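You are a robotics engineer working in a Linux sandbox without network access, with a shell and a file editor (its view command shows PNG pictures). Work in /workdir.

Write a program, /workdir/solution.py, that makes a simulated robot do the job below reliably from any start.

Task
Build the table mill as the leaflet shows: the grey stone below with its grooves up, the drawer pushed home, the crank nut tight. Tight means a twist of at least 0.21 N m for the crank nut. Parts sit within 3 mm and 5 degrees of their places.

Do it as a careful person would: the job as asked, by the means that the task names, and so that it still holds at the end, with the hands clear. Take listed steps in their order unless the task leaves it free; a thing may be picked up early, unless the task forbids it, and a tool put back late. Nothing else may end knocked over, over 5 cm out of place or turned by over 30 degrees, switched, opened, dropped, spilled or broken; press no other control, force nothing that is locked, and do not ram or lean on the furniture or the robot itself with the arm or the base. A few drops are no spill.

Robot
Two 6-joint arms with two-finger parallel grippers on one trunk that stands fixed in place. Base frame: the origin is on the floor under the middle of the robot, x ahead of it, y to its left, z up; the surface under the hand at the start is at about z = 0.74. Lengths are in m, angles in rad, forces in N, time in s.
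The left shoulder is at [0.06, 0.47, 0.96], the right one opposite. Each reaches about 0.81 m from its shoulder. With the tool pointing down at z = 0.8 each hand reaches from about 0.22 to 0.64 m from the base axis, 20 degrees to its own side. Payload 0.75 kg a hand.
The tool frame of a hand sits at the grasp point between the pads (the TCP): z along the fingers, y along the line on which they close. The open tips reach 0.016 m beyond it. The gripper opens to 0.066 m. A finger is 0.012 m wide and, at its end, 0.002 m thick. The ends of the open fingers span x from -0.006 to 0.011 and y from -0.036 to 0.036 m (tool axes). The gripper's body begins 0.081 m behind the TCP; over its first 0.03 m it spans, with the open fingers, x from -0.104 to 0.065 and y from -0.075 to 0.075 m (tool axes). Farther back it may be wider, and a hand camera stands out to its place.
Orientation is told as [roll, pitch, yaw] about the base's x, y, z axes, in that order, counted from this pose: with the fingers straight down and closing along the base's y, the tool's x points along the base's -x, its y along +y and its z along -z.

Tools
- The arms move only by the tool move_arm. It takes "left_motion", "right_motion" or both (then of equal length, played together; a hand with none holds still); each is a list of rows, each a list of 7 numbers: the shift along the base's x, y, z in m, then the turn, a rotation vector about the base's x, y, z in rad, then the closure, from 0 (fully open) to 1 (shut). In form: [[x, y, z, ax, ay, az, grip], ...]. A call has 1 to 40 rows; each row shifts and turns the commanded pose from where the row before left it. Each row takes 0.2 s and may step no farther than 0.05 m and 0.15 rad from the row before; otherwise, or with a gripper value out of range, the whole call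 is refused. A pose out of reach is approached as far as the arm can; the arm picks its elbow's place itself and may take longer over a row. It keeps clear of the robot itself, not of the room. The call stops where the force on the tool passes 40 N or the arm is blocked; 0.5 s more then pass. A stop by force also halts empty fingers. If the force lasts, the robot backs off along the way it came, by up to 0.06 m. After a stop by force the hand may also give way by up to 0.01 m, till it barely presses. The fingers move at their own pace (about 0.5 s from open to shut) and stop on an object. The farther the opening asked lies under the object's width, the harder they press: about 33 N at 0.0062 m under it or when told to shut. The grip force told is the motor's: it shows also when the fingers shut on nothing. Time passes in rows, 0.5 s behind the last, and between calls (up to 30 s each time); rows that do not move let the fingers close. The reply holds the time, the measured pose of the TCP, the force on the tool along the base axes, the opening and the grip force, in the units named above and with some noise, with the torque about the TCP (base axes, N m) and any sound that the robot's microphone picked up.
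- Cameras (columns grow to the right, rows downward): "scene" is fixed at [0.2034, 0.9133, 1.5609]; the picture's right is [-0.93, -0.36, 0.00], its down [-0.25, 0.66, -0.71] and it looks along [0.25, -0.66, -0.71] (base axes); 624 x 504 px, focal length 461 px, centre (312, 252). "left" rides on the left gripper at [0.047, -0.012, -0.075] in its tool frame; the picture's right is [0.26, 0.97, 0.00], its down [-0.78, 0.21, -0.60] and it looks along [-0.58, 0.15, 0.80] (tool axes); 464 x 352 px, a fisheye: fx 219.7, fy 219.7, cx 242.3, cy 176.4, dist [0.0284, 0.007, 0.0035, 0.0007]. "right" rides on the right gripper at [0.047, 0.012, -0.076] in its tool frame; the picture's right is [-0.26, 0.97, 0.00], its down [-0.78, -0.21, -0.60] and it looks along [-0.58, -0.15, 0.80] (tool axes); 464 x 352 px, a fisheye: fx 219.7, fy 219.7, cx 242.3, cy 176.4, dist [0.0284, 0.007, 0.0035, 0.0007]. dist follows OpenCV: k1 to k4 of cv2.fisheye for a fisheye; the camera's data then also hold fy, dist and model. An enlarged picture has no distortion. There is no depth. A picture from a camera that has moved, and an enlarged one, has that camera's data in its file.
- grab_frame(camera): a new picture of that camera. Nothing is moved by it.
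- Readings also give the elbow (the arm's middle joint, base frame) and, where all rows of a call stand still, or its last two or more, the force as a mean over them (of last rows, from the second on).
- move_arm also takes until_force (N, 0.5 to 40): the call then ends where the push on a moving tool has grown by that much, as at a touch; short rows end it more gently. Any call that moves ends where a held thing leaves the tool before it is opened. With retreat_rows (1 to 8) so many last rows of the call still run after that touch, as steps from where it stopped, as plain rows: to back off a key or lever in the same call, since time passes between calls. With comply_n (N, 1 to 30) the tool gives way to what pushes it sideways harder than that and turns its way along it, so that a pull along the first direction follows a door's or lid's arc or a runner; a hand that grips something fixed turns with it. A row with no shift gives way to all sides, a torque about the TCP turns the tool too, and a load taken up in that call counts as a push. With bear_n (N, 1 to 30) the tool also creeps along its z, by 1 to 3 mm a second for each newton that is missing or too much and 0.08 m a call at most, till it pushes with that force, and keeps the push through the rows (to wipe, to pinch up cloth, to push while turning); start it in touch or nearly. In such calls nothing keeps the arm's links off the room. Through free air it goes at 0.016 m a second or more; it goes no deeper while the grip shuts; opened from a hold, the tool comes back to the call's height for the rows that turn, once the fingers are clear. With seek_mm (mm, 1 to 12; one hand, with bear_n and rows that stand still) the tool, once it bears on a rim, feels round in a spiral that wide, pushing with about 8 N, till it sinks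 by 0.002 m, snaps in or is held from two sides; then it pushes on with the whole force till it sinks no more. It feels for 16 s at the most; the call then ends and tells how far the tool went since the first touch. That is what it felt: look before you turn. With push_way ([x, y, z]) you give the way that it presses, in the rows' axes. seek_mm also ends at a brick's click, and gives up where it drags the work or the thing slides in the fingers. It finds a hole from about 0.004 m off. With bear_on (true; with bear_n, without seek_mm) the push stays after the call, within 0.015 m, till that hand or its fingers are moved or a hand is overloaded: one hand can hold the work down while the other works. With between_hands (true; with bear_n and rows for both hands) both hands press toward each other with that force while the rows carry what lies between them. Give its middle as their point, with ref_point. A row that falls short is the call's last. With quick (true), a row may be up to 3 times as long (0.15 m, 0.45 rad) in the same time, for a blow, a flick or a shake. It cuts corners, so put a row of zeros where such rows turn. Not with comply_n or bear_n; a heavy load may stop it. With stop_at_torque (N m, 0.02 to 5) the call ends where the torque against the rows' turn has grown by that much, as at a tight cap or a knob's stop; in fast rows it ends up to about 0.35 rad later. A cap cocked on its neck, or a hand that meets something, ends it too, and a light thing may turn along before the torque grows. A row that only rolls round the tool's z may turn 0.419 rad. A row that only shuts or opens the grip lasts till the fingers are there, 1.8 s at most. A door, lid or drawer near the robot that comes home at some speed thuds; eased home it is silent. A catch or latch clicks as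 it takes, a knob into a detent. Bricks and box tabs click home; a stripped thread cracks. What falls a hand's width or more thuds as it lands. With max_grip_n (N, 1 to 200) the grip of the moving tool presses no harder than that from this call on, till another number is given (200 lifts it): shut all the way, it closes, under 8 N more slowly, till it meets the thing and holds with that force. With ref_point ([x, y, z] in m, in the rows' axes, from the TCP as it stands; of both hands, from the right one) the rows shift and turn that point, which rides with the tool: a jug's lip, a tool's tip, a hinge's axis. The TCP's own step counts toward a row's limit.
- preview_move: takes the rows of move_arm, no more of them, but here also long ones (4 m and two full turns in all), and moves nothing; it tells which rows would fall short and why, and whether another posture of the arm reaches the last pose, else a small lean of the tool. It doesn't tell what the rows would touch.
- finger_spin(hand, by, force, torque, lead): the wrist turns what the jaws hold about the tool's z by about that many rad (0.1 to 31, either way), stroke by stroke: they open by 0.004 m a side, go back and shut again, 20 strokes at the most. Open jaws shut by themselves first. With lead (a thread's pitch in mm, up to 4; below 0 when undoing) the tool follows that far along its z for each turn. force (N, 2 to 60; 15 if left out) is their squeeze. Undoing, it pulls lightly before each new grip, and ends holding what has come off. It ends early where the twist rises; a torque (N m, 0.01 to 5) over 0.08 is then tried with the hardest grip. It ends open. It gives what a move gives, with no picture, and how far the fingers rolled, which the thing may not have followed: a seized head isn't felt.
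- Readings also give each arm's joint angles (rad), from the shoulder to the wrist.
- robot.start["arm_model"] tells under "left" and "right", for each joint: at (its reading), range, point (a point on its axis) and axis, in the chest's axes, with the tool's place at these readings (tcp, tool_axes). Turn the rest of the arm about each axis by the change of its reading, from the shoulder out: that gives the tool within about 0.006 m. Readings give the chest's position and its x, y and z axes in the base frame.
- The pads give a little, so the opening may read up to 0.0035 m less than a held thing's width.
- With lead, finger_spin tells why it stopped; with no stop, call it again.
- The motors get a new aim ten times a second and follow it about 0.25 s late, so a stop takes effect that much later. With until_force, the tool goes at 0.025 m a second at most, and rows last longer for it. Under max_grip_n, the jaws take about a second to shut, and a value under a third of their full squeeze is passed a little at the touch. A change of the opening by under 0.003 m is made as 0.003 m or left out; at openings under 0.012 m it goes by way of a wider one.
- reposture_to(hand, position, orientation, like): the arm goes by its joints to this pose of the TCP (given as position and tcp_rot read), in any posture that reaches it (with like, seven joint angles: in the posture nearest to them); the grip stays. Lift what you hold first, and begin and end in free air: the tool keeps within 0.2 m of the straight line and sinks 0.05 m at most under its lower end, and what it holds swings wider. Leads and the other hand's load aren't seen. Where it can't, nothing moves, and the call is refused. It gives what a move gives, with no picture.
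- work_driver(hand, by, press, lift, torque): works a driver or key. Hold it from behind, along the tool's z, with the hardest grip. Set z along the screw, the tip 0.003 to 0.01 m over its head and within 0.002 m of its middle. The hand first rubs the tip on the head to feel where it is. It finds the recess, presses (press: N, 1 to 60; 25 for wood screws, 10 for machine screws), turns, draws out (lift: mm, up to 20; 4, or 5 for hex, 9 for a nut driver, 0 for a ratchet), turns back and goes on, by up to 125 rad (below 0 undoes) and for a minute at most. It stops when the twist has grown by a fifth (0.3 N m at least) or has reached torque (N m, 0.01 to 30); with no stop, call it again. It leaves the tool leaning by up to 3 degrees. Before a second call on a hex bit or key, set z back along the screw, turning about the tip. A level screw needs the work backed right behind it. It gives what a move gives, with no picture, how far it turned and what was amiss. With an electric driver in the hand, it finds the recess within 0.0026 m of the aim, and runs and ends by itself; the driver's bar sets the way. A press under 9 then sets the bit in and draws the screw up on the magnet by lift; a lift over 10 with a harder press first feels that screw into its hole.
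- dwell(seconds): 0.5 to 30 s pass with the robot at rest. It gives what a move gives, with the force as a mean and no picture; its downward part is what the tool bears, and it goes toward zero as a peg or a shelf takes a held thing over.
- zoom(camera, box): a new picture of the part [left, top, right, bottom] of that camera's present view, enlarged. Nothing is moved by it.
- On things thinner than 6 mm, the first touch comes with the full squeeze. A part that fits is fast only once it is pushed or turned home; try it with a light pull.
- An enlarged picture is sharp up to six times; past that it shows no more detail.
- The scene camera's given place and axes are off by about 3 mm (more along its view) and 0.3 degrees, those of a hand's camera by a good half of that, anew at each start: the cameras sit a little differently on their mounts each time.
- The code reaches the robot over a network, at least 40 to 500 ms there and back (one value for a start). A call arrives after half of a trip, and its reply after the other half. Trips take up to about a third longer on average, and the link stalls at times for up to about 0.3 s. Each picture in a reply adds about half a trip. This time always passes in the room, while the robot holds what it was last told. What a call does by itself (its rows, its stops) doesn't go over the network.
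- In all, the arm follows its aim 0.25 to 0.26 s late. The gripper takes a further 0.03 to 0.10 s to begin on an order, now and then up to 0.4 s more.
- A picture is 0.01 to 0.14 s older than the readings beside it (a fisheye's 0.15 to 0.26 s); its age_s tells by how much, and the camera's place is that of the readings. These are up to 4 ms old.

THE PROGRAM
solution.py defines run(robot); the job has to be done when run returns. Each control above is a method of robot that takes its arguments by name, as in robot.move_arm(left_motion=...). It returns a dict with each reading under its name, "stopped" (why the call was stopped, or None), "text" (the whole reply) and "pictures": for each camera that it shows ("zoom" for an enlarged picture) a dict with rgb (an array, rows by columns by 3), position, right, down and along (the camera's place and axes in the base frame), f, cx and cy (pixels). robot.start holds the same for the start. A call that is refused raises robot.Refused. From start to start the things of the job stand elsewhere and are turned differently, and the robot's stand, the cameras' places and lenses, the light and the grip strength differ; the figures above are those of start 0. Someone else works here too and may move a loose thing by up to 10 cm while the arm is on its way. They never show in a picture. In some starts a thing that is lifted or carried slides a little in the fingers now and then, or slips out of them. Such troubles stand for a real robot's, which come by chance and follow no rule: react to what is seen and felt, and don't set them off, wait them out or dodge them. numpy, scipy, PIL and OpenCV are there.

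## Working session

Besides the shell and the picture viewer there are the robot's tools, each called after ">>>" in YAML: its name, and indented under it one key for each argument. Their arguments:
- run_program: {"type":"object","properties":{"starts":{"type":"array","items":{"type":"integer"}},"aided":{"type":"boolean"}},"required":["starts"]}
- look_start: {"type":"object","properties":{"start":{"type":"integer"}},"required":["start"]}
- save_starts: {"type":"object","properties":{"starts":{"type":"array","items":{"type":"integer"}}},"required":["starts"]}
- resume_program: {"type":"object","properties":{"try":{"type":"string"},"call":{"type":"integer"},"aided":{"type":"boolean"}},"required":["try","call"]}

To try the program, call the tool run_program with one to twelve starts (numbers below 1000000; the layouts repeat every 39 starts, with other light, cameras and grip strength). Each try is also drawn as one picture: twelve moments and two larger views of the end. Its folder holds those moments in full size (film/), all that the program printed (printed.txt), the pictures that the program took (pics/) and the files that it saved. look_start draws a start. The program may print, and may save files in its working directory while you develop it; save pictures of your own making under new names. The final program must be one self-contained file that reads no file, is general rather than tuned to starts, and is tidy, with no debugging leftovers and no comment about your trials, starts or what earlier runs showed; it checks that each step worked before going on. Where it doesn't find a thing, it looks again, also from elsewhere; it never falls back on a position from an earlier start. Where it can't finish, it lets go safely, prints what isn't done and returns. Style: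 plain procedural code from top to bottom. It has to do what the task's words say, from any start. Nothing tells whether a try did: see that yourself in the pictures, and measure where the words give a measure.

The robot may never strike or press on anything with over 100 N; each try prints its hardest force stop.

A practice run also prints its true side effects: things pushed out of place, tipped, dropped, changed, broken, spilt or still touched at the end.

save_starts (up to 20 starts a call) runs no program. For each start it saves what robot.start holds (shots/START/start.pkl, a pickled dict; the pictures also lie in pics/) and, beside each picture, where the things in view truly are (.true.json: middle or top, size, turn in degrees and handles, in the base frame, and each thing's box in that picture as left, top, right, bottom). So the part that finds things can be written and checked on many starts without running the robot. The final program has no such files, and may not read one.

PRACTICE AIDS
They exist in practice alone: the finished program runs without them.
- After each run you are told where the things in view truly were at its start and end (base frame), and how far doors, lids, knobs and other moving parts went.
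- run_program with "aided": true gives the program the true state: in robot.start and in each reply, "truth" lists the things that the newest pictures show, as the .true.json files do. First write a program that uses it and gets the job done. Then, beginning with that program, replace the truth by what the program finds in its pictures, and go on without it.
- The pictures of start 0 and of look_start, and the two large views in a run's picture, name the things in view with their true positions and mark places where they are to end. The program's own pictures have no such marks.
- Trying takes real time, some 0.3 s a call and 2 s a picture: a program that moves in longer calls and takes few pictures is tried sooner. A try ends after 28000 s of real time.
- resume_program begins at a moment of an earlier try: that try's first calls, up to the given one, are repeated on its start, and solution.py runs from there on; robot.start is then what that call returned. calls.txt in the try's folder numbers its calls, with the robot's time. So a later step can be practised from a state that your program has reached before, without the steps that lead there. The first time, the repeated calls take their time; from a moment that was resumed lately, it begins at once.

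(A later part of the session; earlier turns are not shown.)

View /workdir/tmp/a.png

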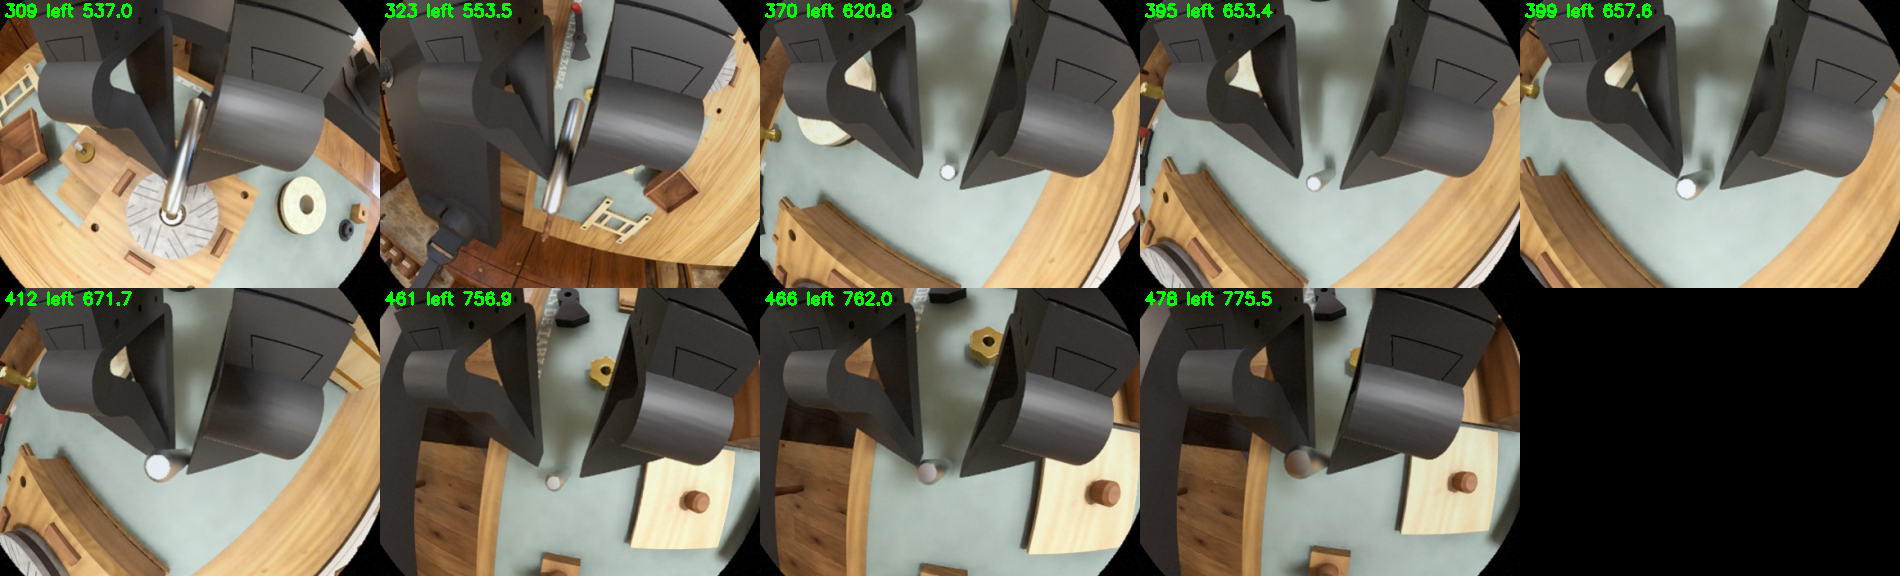

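View /workdir/tmp/b.png

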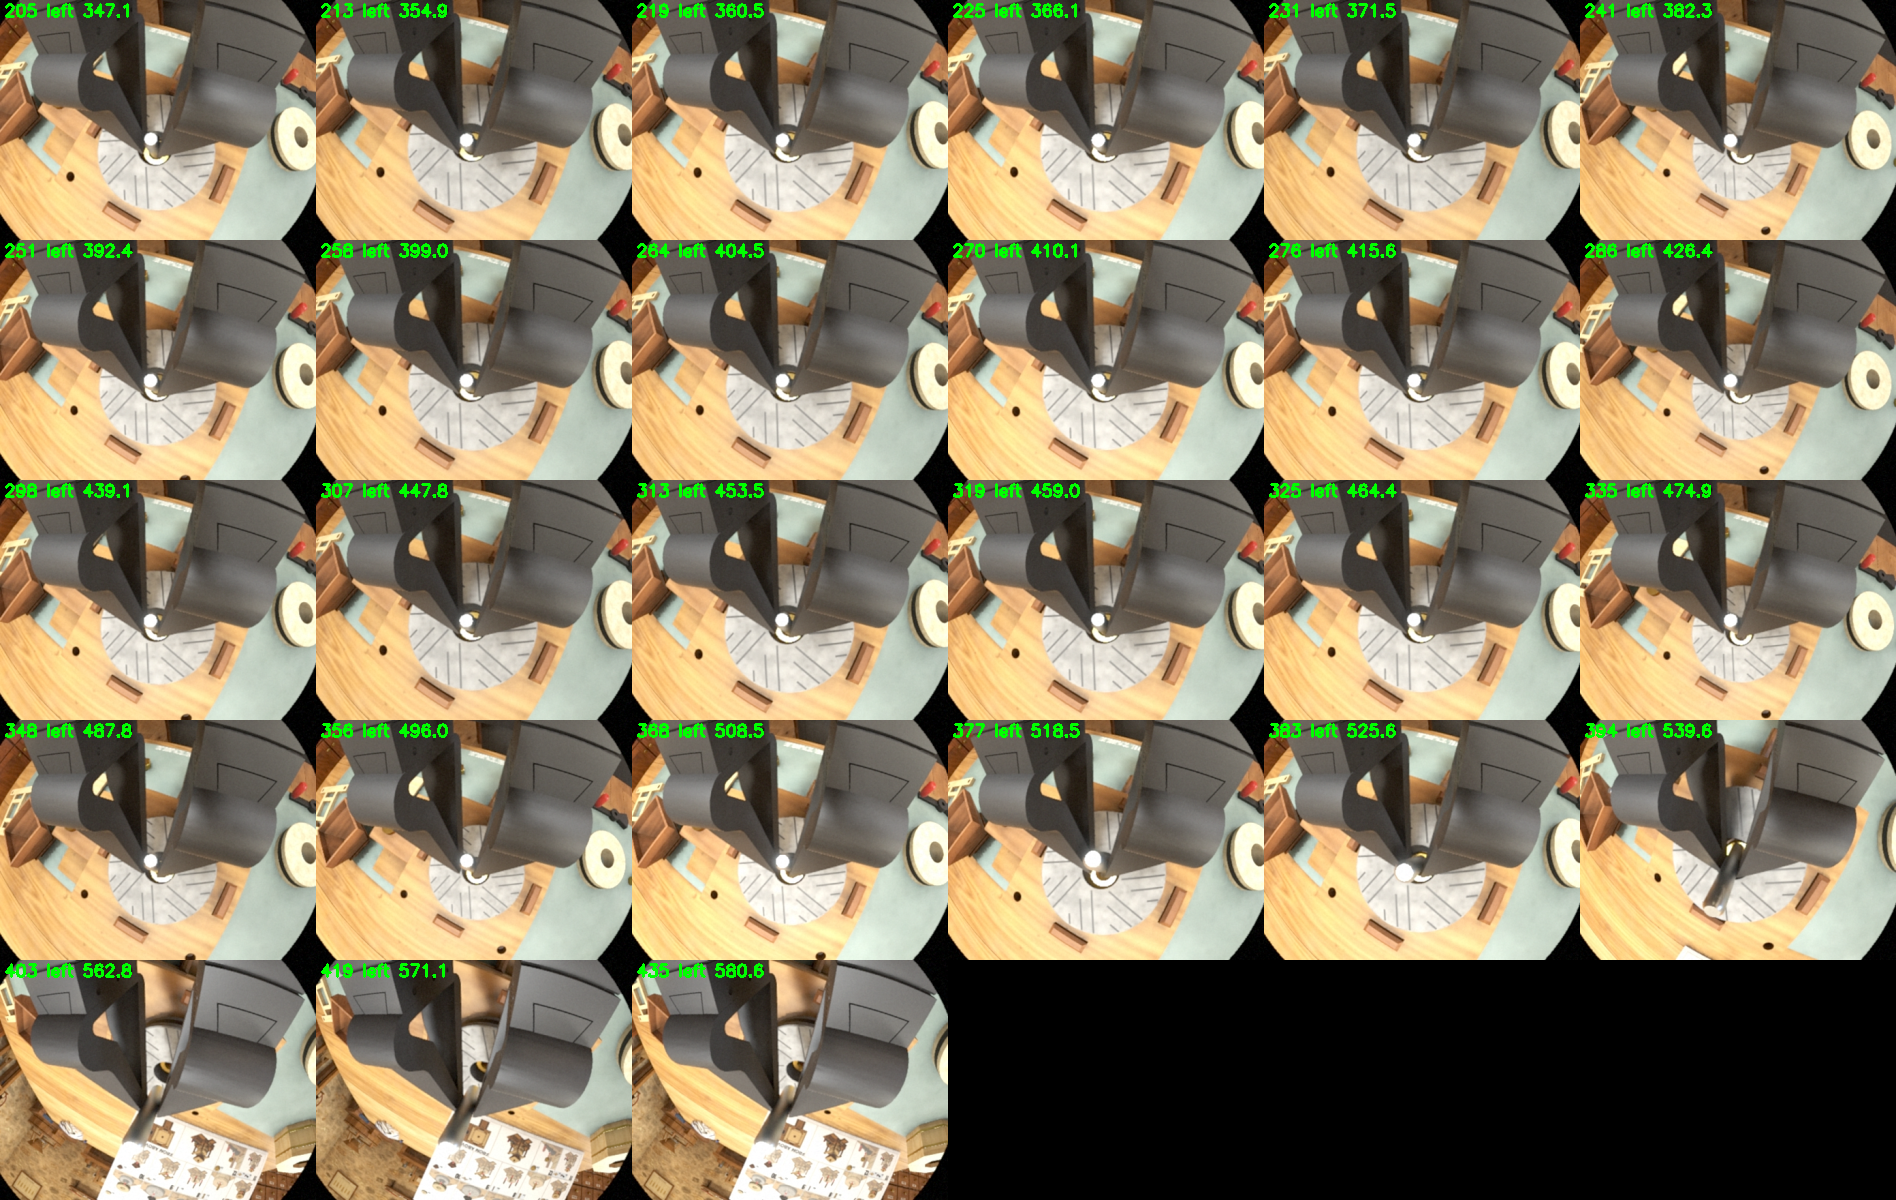

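```bash
cd /workdir; wc -l src/*.py; cat src/70_act.py
```

```text
   177 src/10_geom.py
   138 src/20_models.py
   212 src/30_vision.py
   279 src/40_arm.py
   181 src/50_look.py
   265 src/55_find.py
   471 src/60_plan.py
   262 src/70_act.py
   256 src/75_finish.py
   270 src/80_job.py
  2511 total


# ---------------------------------------------------------------- taking and setting down

TIPS = np.array([2.5, 0, 10]) * MM      # between the fingertips, in the tool's frame
SHUT = 1.2 * MM                         # fingers that read less hold nothing
HOVER = 1.0 * MM                        # how far over its seat a part is let go


def choose_home(hand):
    """A posture in which the arm hides little of the table from the scene camera."""
    side = 1 if hand == 'left' else -1
    options = np.array([(-1.4, 0.3)] + [(waist, out) for waist in (1.1, 1.5, 1.7, 1.9) for out in (0.3, 0.44)])
    homes = [pose(ARM[hand]['shoulder'], rot_z(side * waist)) @ pose([out, 0, 0.17], TOOL_DOWN)
             for waist, out in options]
    spots = np.concatenate([grid([0.47, y], 0.21, 0.03) for y in (-0.2, 0.1, 0.4)])
    hides = [hidden(RIG['scene']['T'][:3, 3], spots, posed_bodies(hand, [T], FULL_OPENING)).mean() for T in homes]
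    ARM[hand]['home'] = homes[np.argmin(20 * np.array(hides) + options @ [0.1, 6])]


def go_home(hand):
    travel(hand, ARM[hand]['home'])


def travel(hand, T):
    """Takes the tool to T through free air."""
    vias, other = plan_way(hand, joints_for(hand, T)), OTHER[hand]
    if vias is None and not ARM[other]['held'] and norm(miss(other, ARM[other]['home'])[:3]) > 0.05:
        pass_through(other, plan_way(other, joints_for(other, ARM[other]['home'])))
        vias = plan_way(hand, joints_for(hand, T))
    pass_through(hand, vias)


def pass_through(hand, vias):
    """Goes from posture to posture, slowly where the arm is nearly stretched."""
    if vias is None:
        raise Setback(f'there is no clear way for the {hand} arm')
    arm = ARM[hand]
    path = [arm['q']]
    arm['aim'] = arm['q'] + arm['slack'] + droop(hand, arm['q'])
    for a, b in zip(path + vias, vias):
        for share in np.linspace(0, 1, int(stretch(hand, a, b) / (0.022 if arm['held'] else 0.03)) + 3)[1:]:
            q = a + (b - a) * share * share * (3 - 2 * share)
            path += list(np.linspace(path[-1], q, 2 + (q[2] < 0.9) + (q[2] < 0.7))[1:])
    follow(hand, path[1:], 1)
    arm['sag'] = arm['aim'] - arm['q'] - arm['slack']


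def make_room(hand, busy):
    """Gets the idle hand out of the way of the busy bodies."""
    if gap(arm_bodies(hand), busy, 0.045) < 0.045:
        go_home(hand)


def sees(hand, points, busy, sight):
    """Whether the hand's camera has a good view of the points from where it is, and from across that sight."""
    T = lens_of(hand)['T']
    look = points.mean(0) - T[:3, 3]
    covered = hidden(T[:3, 3], points, fixed_bodies() + busy + hand_bodies(tool_pose(hand), FULL_OPENING, False))
    facing = unit(look) @ T[:3, 2] > 0.85 and abs(unit(look) @ sight) < 0.75
    return facing and norm(look) < 0.42 and covered.mean() < 0.3


def stand_by(hand, busy, points, sight):
    """Takes the idle hand, if it can, to where it sees the points and is clear of the busy bodies."""
    if not sees(hand, points, busy, sight):
        T = plan_lookout(hand, points, busy + arm_bodies(OTHER[hand]), sight)
        vias = None if T is None else plan_way(hand, joints_for(hand, T))
        if vias:
            ARM[hand]['grip'] = 0.0
            pass_through(hand, vias)


def check_hold(hand, cameras=(), scale=1.0):
    """Sees how the part sits in the hand. It can shift between the fingers, and swivel about their closing line."""
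    name, T = ARM[hand]['held'], tool_pose(hand)
    if ARM[hand]['width'] < SHUT:
        raise Setback(f'the {kind(name)} has slipped out of the {hand} hand')
    tips = apply(T, TIPS)
    prior = np.kron(np.eye(2), T[:3, :3]) @ spread_of([2 * MM, 1 * MM, 2 * MM], [0.025, 0.05, 0.03])
    swivels = [twist(np.r_[0, 0, 0, angle * T[:3, 1]], tips) for angle in (-1.2, -0.8, -0.4, 0.4, 0.8, 1.2)]
    if not measure(name, views(name, hand, cameras), scale * prior, tips, motions=swivels):
        raise Setback(f'the {kind(name)} is not to be made out in the {hand} hand')


def has_moved(T, before):
    way = difference(T, before)
    return norm(way[:3]) > 0.01 or norm(way[3:]) > 0.2


def reach_round(name, taking, prior):
    """Brings the open hand from nearby round the part, guided by its camera."""
    hand, away, planned = taking['hand'], taking['away'], PLACE[name]
    for cameras, share in ((['scene'], 0.4), ([], 0)):
        confirm(name, hand, cameras, prior * (1 if cameras else 0.5))
        if has_moved(PLACE[name], planned):
            raise Setback(f'the {kind(name)} has moved')
        T = PLACE[name] @ taking['G']
        if share:
            settle(hand, shifted(T, 0.9 * away), 3 * MM, TIPS, 3, 0.016)
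            left = slide(hand, shifted(T, share * away), 0.015, point=TIPS)
        else:
            settle(hand, shifted(T, 0.35 * away), 1.8 * MM, TIPS, 3, 0.035)
            left = slide(hand, T, 0.007, point=TIPS, askew=0.05)
        if left > 3.5 * MM:
            raise Setback(f'the {hand} hand met something on its way to the {kind(name)}')
    settle(hand, T, 1.2 * MM, TIPS, 3, 0.05)


def back_away(hand, opening, away):
    """Opens the fingers and draws them clear."""
    T = tool_pose(hand)
    set_opening(hand, opening)
    slide(hand, shifted(T, 0.3 * away), 0.007, point=TIPS, askew=0.06)
    slide(hand, shifted(T, away), 0.018, point=TIPS, askew=0.06)


def close_on(name, taking, prior):
    """Takes hold of the part, from the mat or from the other hand."""
    hand, arm, giver = taking['hand'], ARM[taking['hand']], holder(name)
    arm['grip'] = float(max(0, 1 - taking['opening'] / FULL_OPENING))
    near = shifted(PLACE[name] @ taking['G'], taking['away'])
    travel(hand, near)
    try:
        reach_round(name, taking, prior)
        in_hand = inv(tool_pose(hand)) @ PLACE[name]
        set_opening(hand, 0)
        if abs(arm['width'] - taking['width'] + 1.5 * MM) > 4 * MM or arm['width'] < SHUT:
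            raise Setback(f'the {hand} hand missed the {kind(name)}')
    except Setback:
        gone_in = norm(miss(hand, near)[:3]) / norm(taking['away'])
        back_away(hand, taking['opening'], taking['away'] * np.clip(gone_in, 0.2, 1))
        raise
    in_hand[1, 3] = inv(taking['G'])[1, 3]
    if giver:
        ARM[giver]['held'] = None
    arm.update(held=name, in_hand=in_hand)
    carry_along(hand)


def lift(hand, height):
    point = ARM[hand]['in_hand'][:3, 3] if ARM[hand]['held'] else TIPS
    return slide(hand, shifted(tool_pose(hand), height * UP), 0.012, 20, point, 0.06)


def take(name, taking, rise):
    hand, T = taking['hand'], PLACE[name] @ taking['G']
    make_room(OTHER[hand], posed_bodies(hand, [T, shifted(T, taking['away'])], taking['opening']))
    close_on(name, taking, lying_prior(name, PLACE[name]))
    lift(hand, rise)
    if name not in HEAVY:
        check_hold(hand, ['scene'])


def hand_over(giver, plan):
    name, taker, planned = ARM[giver]['held'], OTHER[giver], ARM[giver]['in_hand']
    part = MESH[kind(name)], plan['tool'] @ planned
    make_room(taker, posed_bodies(giver, [plan['tool']], FULL_OPENING) + [part])
    travel(giver, plan['tool'])
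    settle(giver, plan['tool'], 4 * MM, tries=2, askew=0.04)
    check_hold(giver, ['scene'])
    if not has_moved(ARM[giver]['in_hand'], planned):
        close_on(name, plan['taking'], spread_of(2.5 * MM, 0.025))
        relax(giver)
        back_away(giver, plan['opening'], plan['away'])
        check_hold(taker, [giver])


def set_down(hand, plan, clear, entry, aside=0):
    """Lowers the held part onto its seat. From clear upward it is free of everything; at entry its fit begins, so
    far aside of the seat. Leaves it in the hand if it has slid there so that the plan no longer holds."""
    arm, name, seat, planned = ARM[hand], ARM[hand]['held'], plan['seat'], ARM[hand]['in_hand']
    m, cameras, (span, askew) = MESH[kind(name)], [OTHER[hand], 'scene'], FITS[kind(name)]
    last, drop = (-1.5 * MM, 0.9 * MM) if kind(name) in SLIM else (HOVER, 3.2 * MM)

    def tool_at(height, shift=0):
        return within_reach(hand, shifted(seat, height * UP + shift) @ inv(arm['in_hand']), foot())

    def foot():
        return arm['in_hand'][:3, 3]

    def height():
        """Of the fit's highest point over the seat."""
        return (PLACE[name] - seat)[2, 3] + span * MM * lean(inv(seat) @ PLACE[name])

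    def enter(lead, bias):
        settle(hand, tool_at(entry + 9 * MM, lead), 2 * MM, foot(), 4, min(askew, 0.025))
        slide(hand, tool_at(entry + 3 * MM, lead), 0.004, point=foot(), askew=1.25 * askew)
        settle(hand, tool_at(entry + 2 * MM, lead), 1.0 * MM, foot(), 4, 1.25 * askew)
        slide(hand, tool_at(max(entry - 10 * MM, HOVER), bias), 0.005, 5, foot(), 0.08)
        check_hold(hand, cameras)
        return height() < max(entry - 5 * MM, 3.2 * MM)

    def at_rest(leeway, lowered):
        off = difference(PLACE[name], seat)
        shares = norm(off[:2]) / (1.1 * MM), height() / max(drop, lowered * 0.8 * MM), norm(off[3:]) / askew
        return max(shares) < 1 + leeway

    def come_to_rest(leeway):
        for tries in range(4):
            if at_rest(tries * leeway, tries):
                return True
            if (PLACE[name] - seat)[2, 3] > 3 * MM:
                slide(hand, tool_at(HOVER), 0.005, 5, foot(), 1.5 * askew)
            settle(hand, tool_at(last), 0.9 * MM, foot(), 1, 0.75 * askew)
            reached = np.clip((PLACE[name] - seat)[2, 3], last, HOVER)
            settle(hand, tool_at(reached), 0.9 * MM, foot(), 2, 0.75 * askew)
            check_hold(hand, cameras, 0.5)
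        return at_rest(4 * leeway, 3)

    busy = posed_bodies(hand, [tool_at(0), tool_at(clear + 0.03), shifted(tool_at(0), plan['away'])], plan['opening'])
    make_room(OTHER[hand], busy)
    travel(hand, tool_at(clear + 0.03))
    stand_by(OTHER[hand], busy, apply(shifted(seat, entry * UP), dots(m, 0.012)),
             unit(apply(seat, m['centre']) - apply(tool_at(0), arm['mount'][:3, 3])))
    check_hold(hand, cameras)
    if has_moved(arm['in_hand'], planned):
        return
    settle(hand, tool_at(clear + 0.022), 2.5 * MM, foot(), 4, 0.014)
    if slide(hand, tool_at(entry + 12 * MM), 0.01, 10, foot()) > 8 * MM:
        lift(hand, clear - entry + 0.02)
        raise Setback(f'something is in the way of the {kind(name)}')
    bias = np.zeros(3)
    for attempt in range(7):
        check_hold(hand, cameras, 0.5)
        if has_moved(arm['in_hand'], planned):
            lift(hand, clear - entry + 0.02)
            return
        lead = aside + bias + rot_z(2.4 * attempt)[:, 0] * (attempt > 2) * 1.3 * MM
        if not enter(lead, bias):
            off = (PLACE[name] - seat)[:3, 3] - aside
            bias = np.clip(0.7 * bias - 0.5 * off * [1, 1, 0], -1.5 * MM, 1.5 * MM)
        elif come_to_rest((0.07 if kind(name) in SLIM else 0.25) * (1 + attempt)):
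            break
        relax(hand)
        slide(hand, tool_at(entry + 14 * MM, aside), 0.008, 10, foot())
    else:
        raise Setback(f'the {kind(name)} does not go onto its seat')
    relax(hand, np.eye(6)[0])
    arm['held'] = None
    PLACE[name][2, 3] = seat[2, 3]
    back_away(hand, plan['opening'], plan['away'])
    confirm(name, hand, cameras, spread_of(2 * MM, 0.025))


def put_away(hand):
    """Lowers what the hand holds onto a free spot of the mat, however it lies in the fingers, and lets go."""
    arm, name = ARM[hand], ARM[hand]['held']
    plan = plan_laying(hand, name, hold_of(hand))[1]
    if plan is None:
        raise Setback(f'there is no place to put the {kind(name)} down')
    T = plan['seat'] @ inv(arm['in_hand'])
    travel(hand, shifted(T, 0.06 * UP))
    slide(hand, shifted(T, 0.045 * UP), 0.008, point=TIPS)
    pushes = [arm['wrench'][2]]
    for height in np.arange(0.042, -0.012, -0.003):
        if pushes[-1] < np.median(pushes) + 4:
            nudge(hand, shifted(T, height * UP), TIPS, 0.1)
            pushes.append(arm['wrench'][2])
    relax(hand)
    arm['held'] = None
    back_away(hand, plan['opening'], plan['away'])
```

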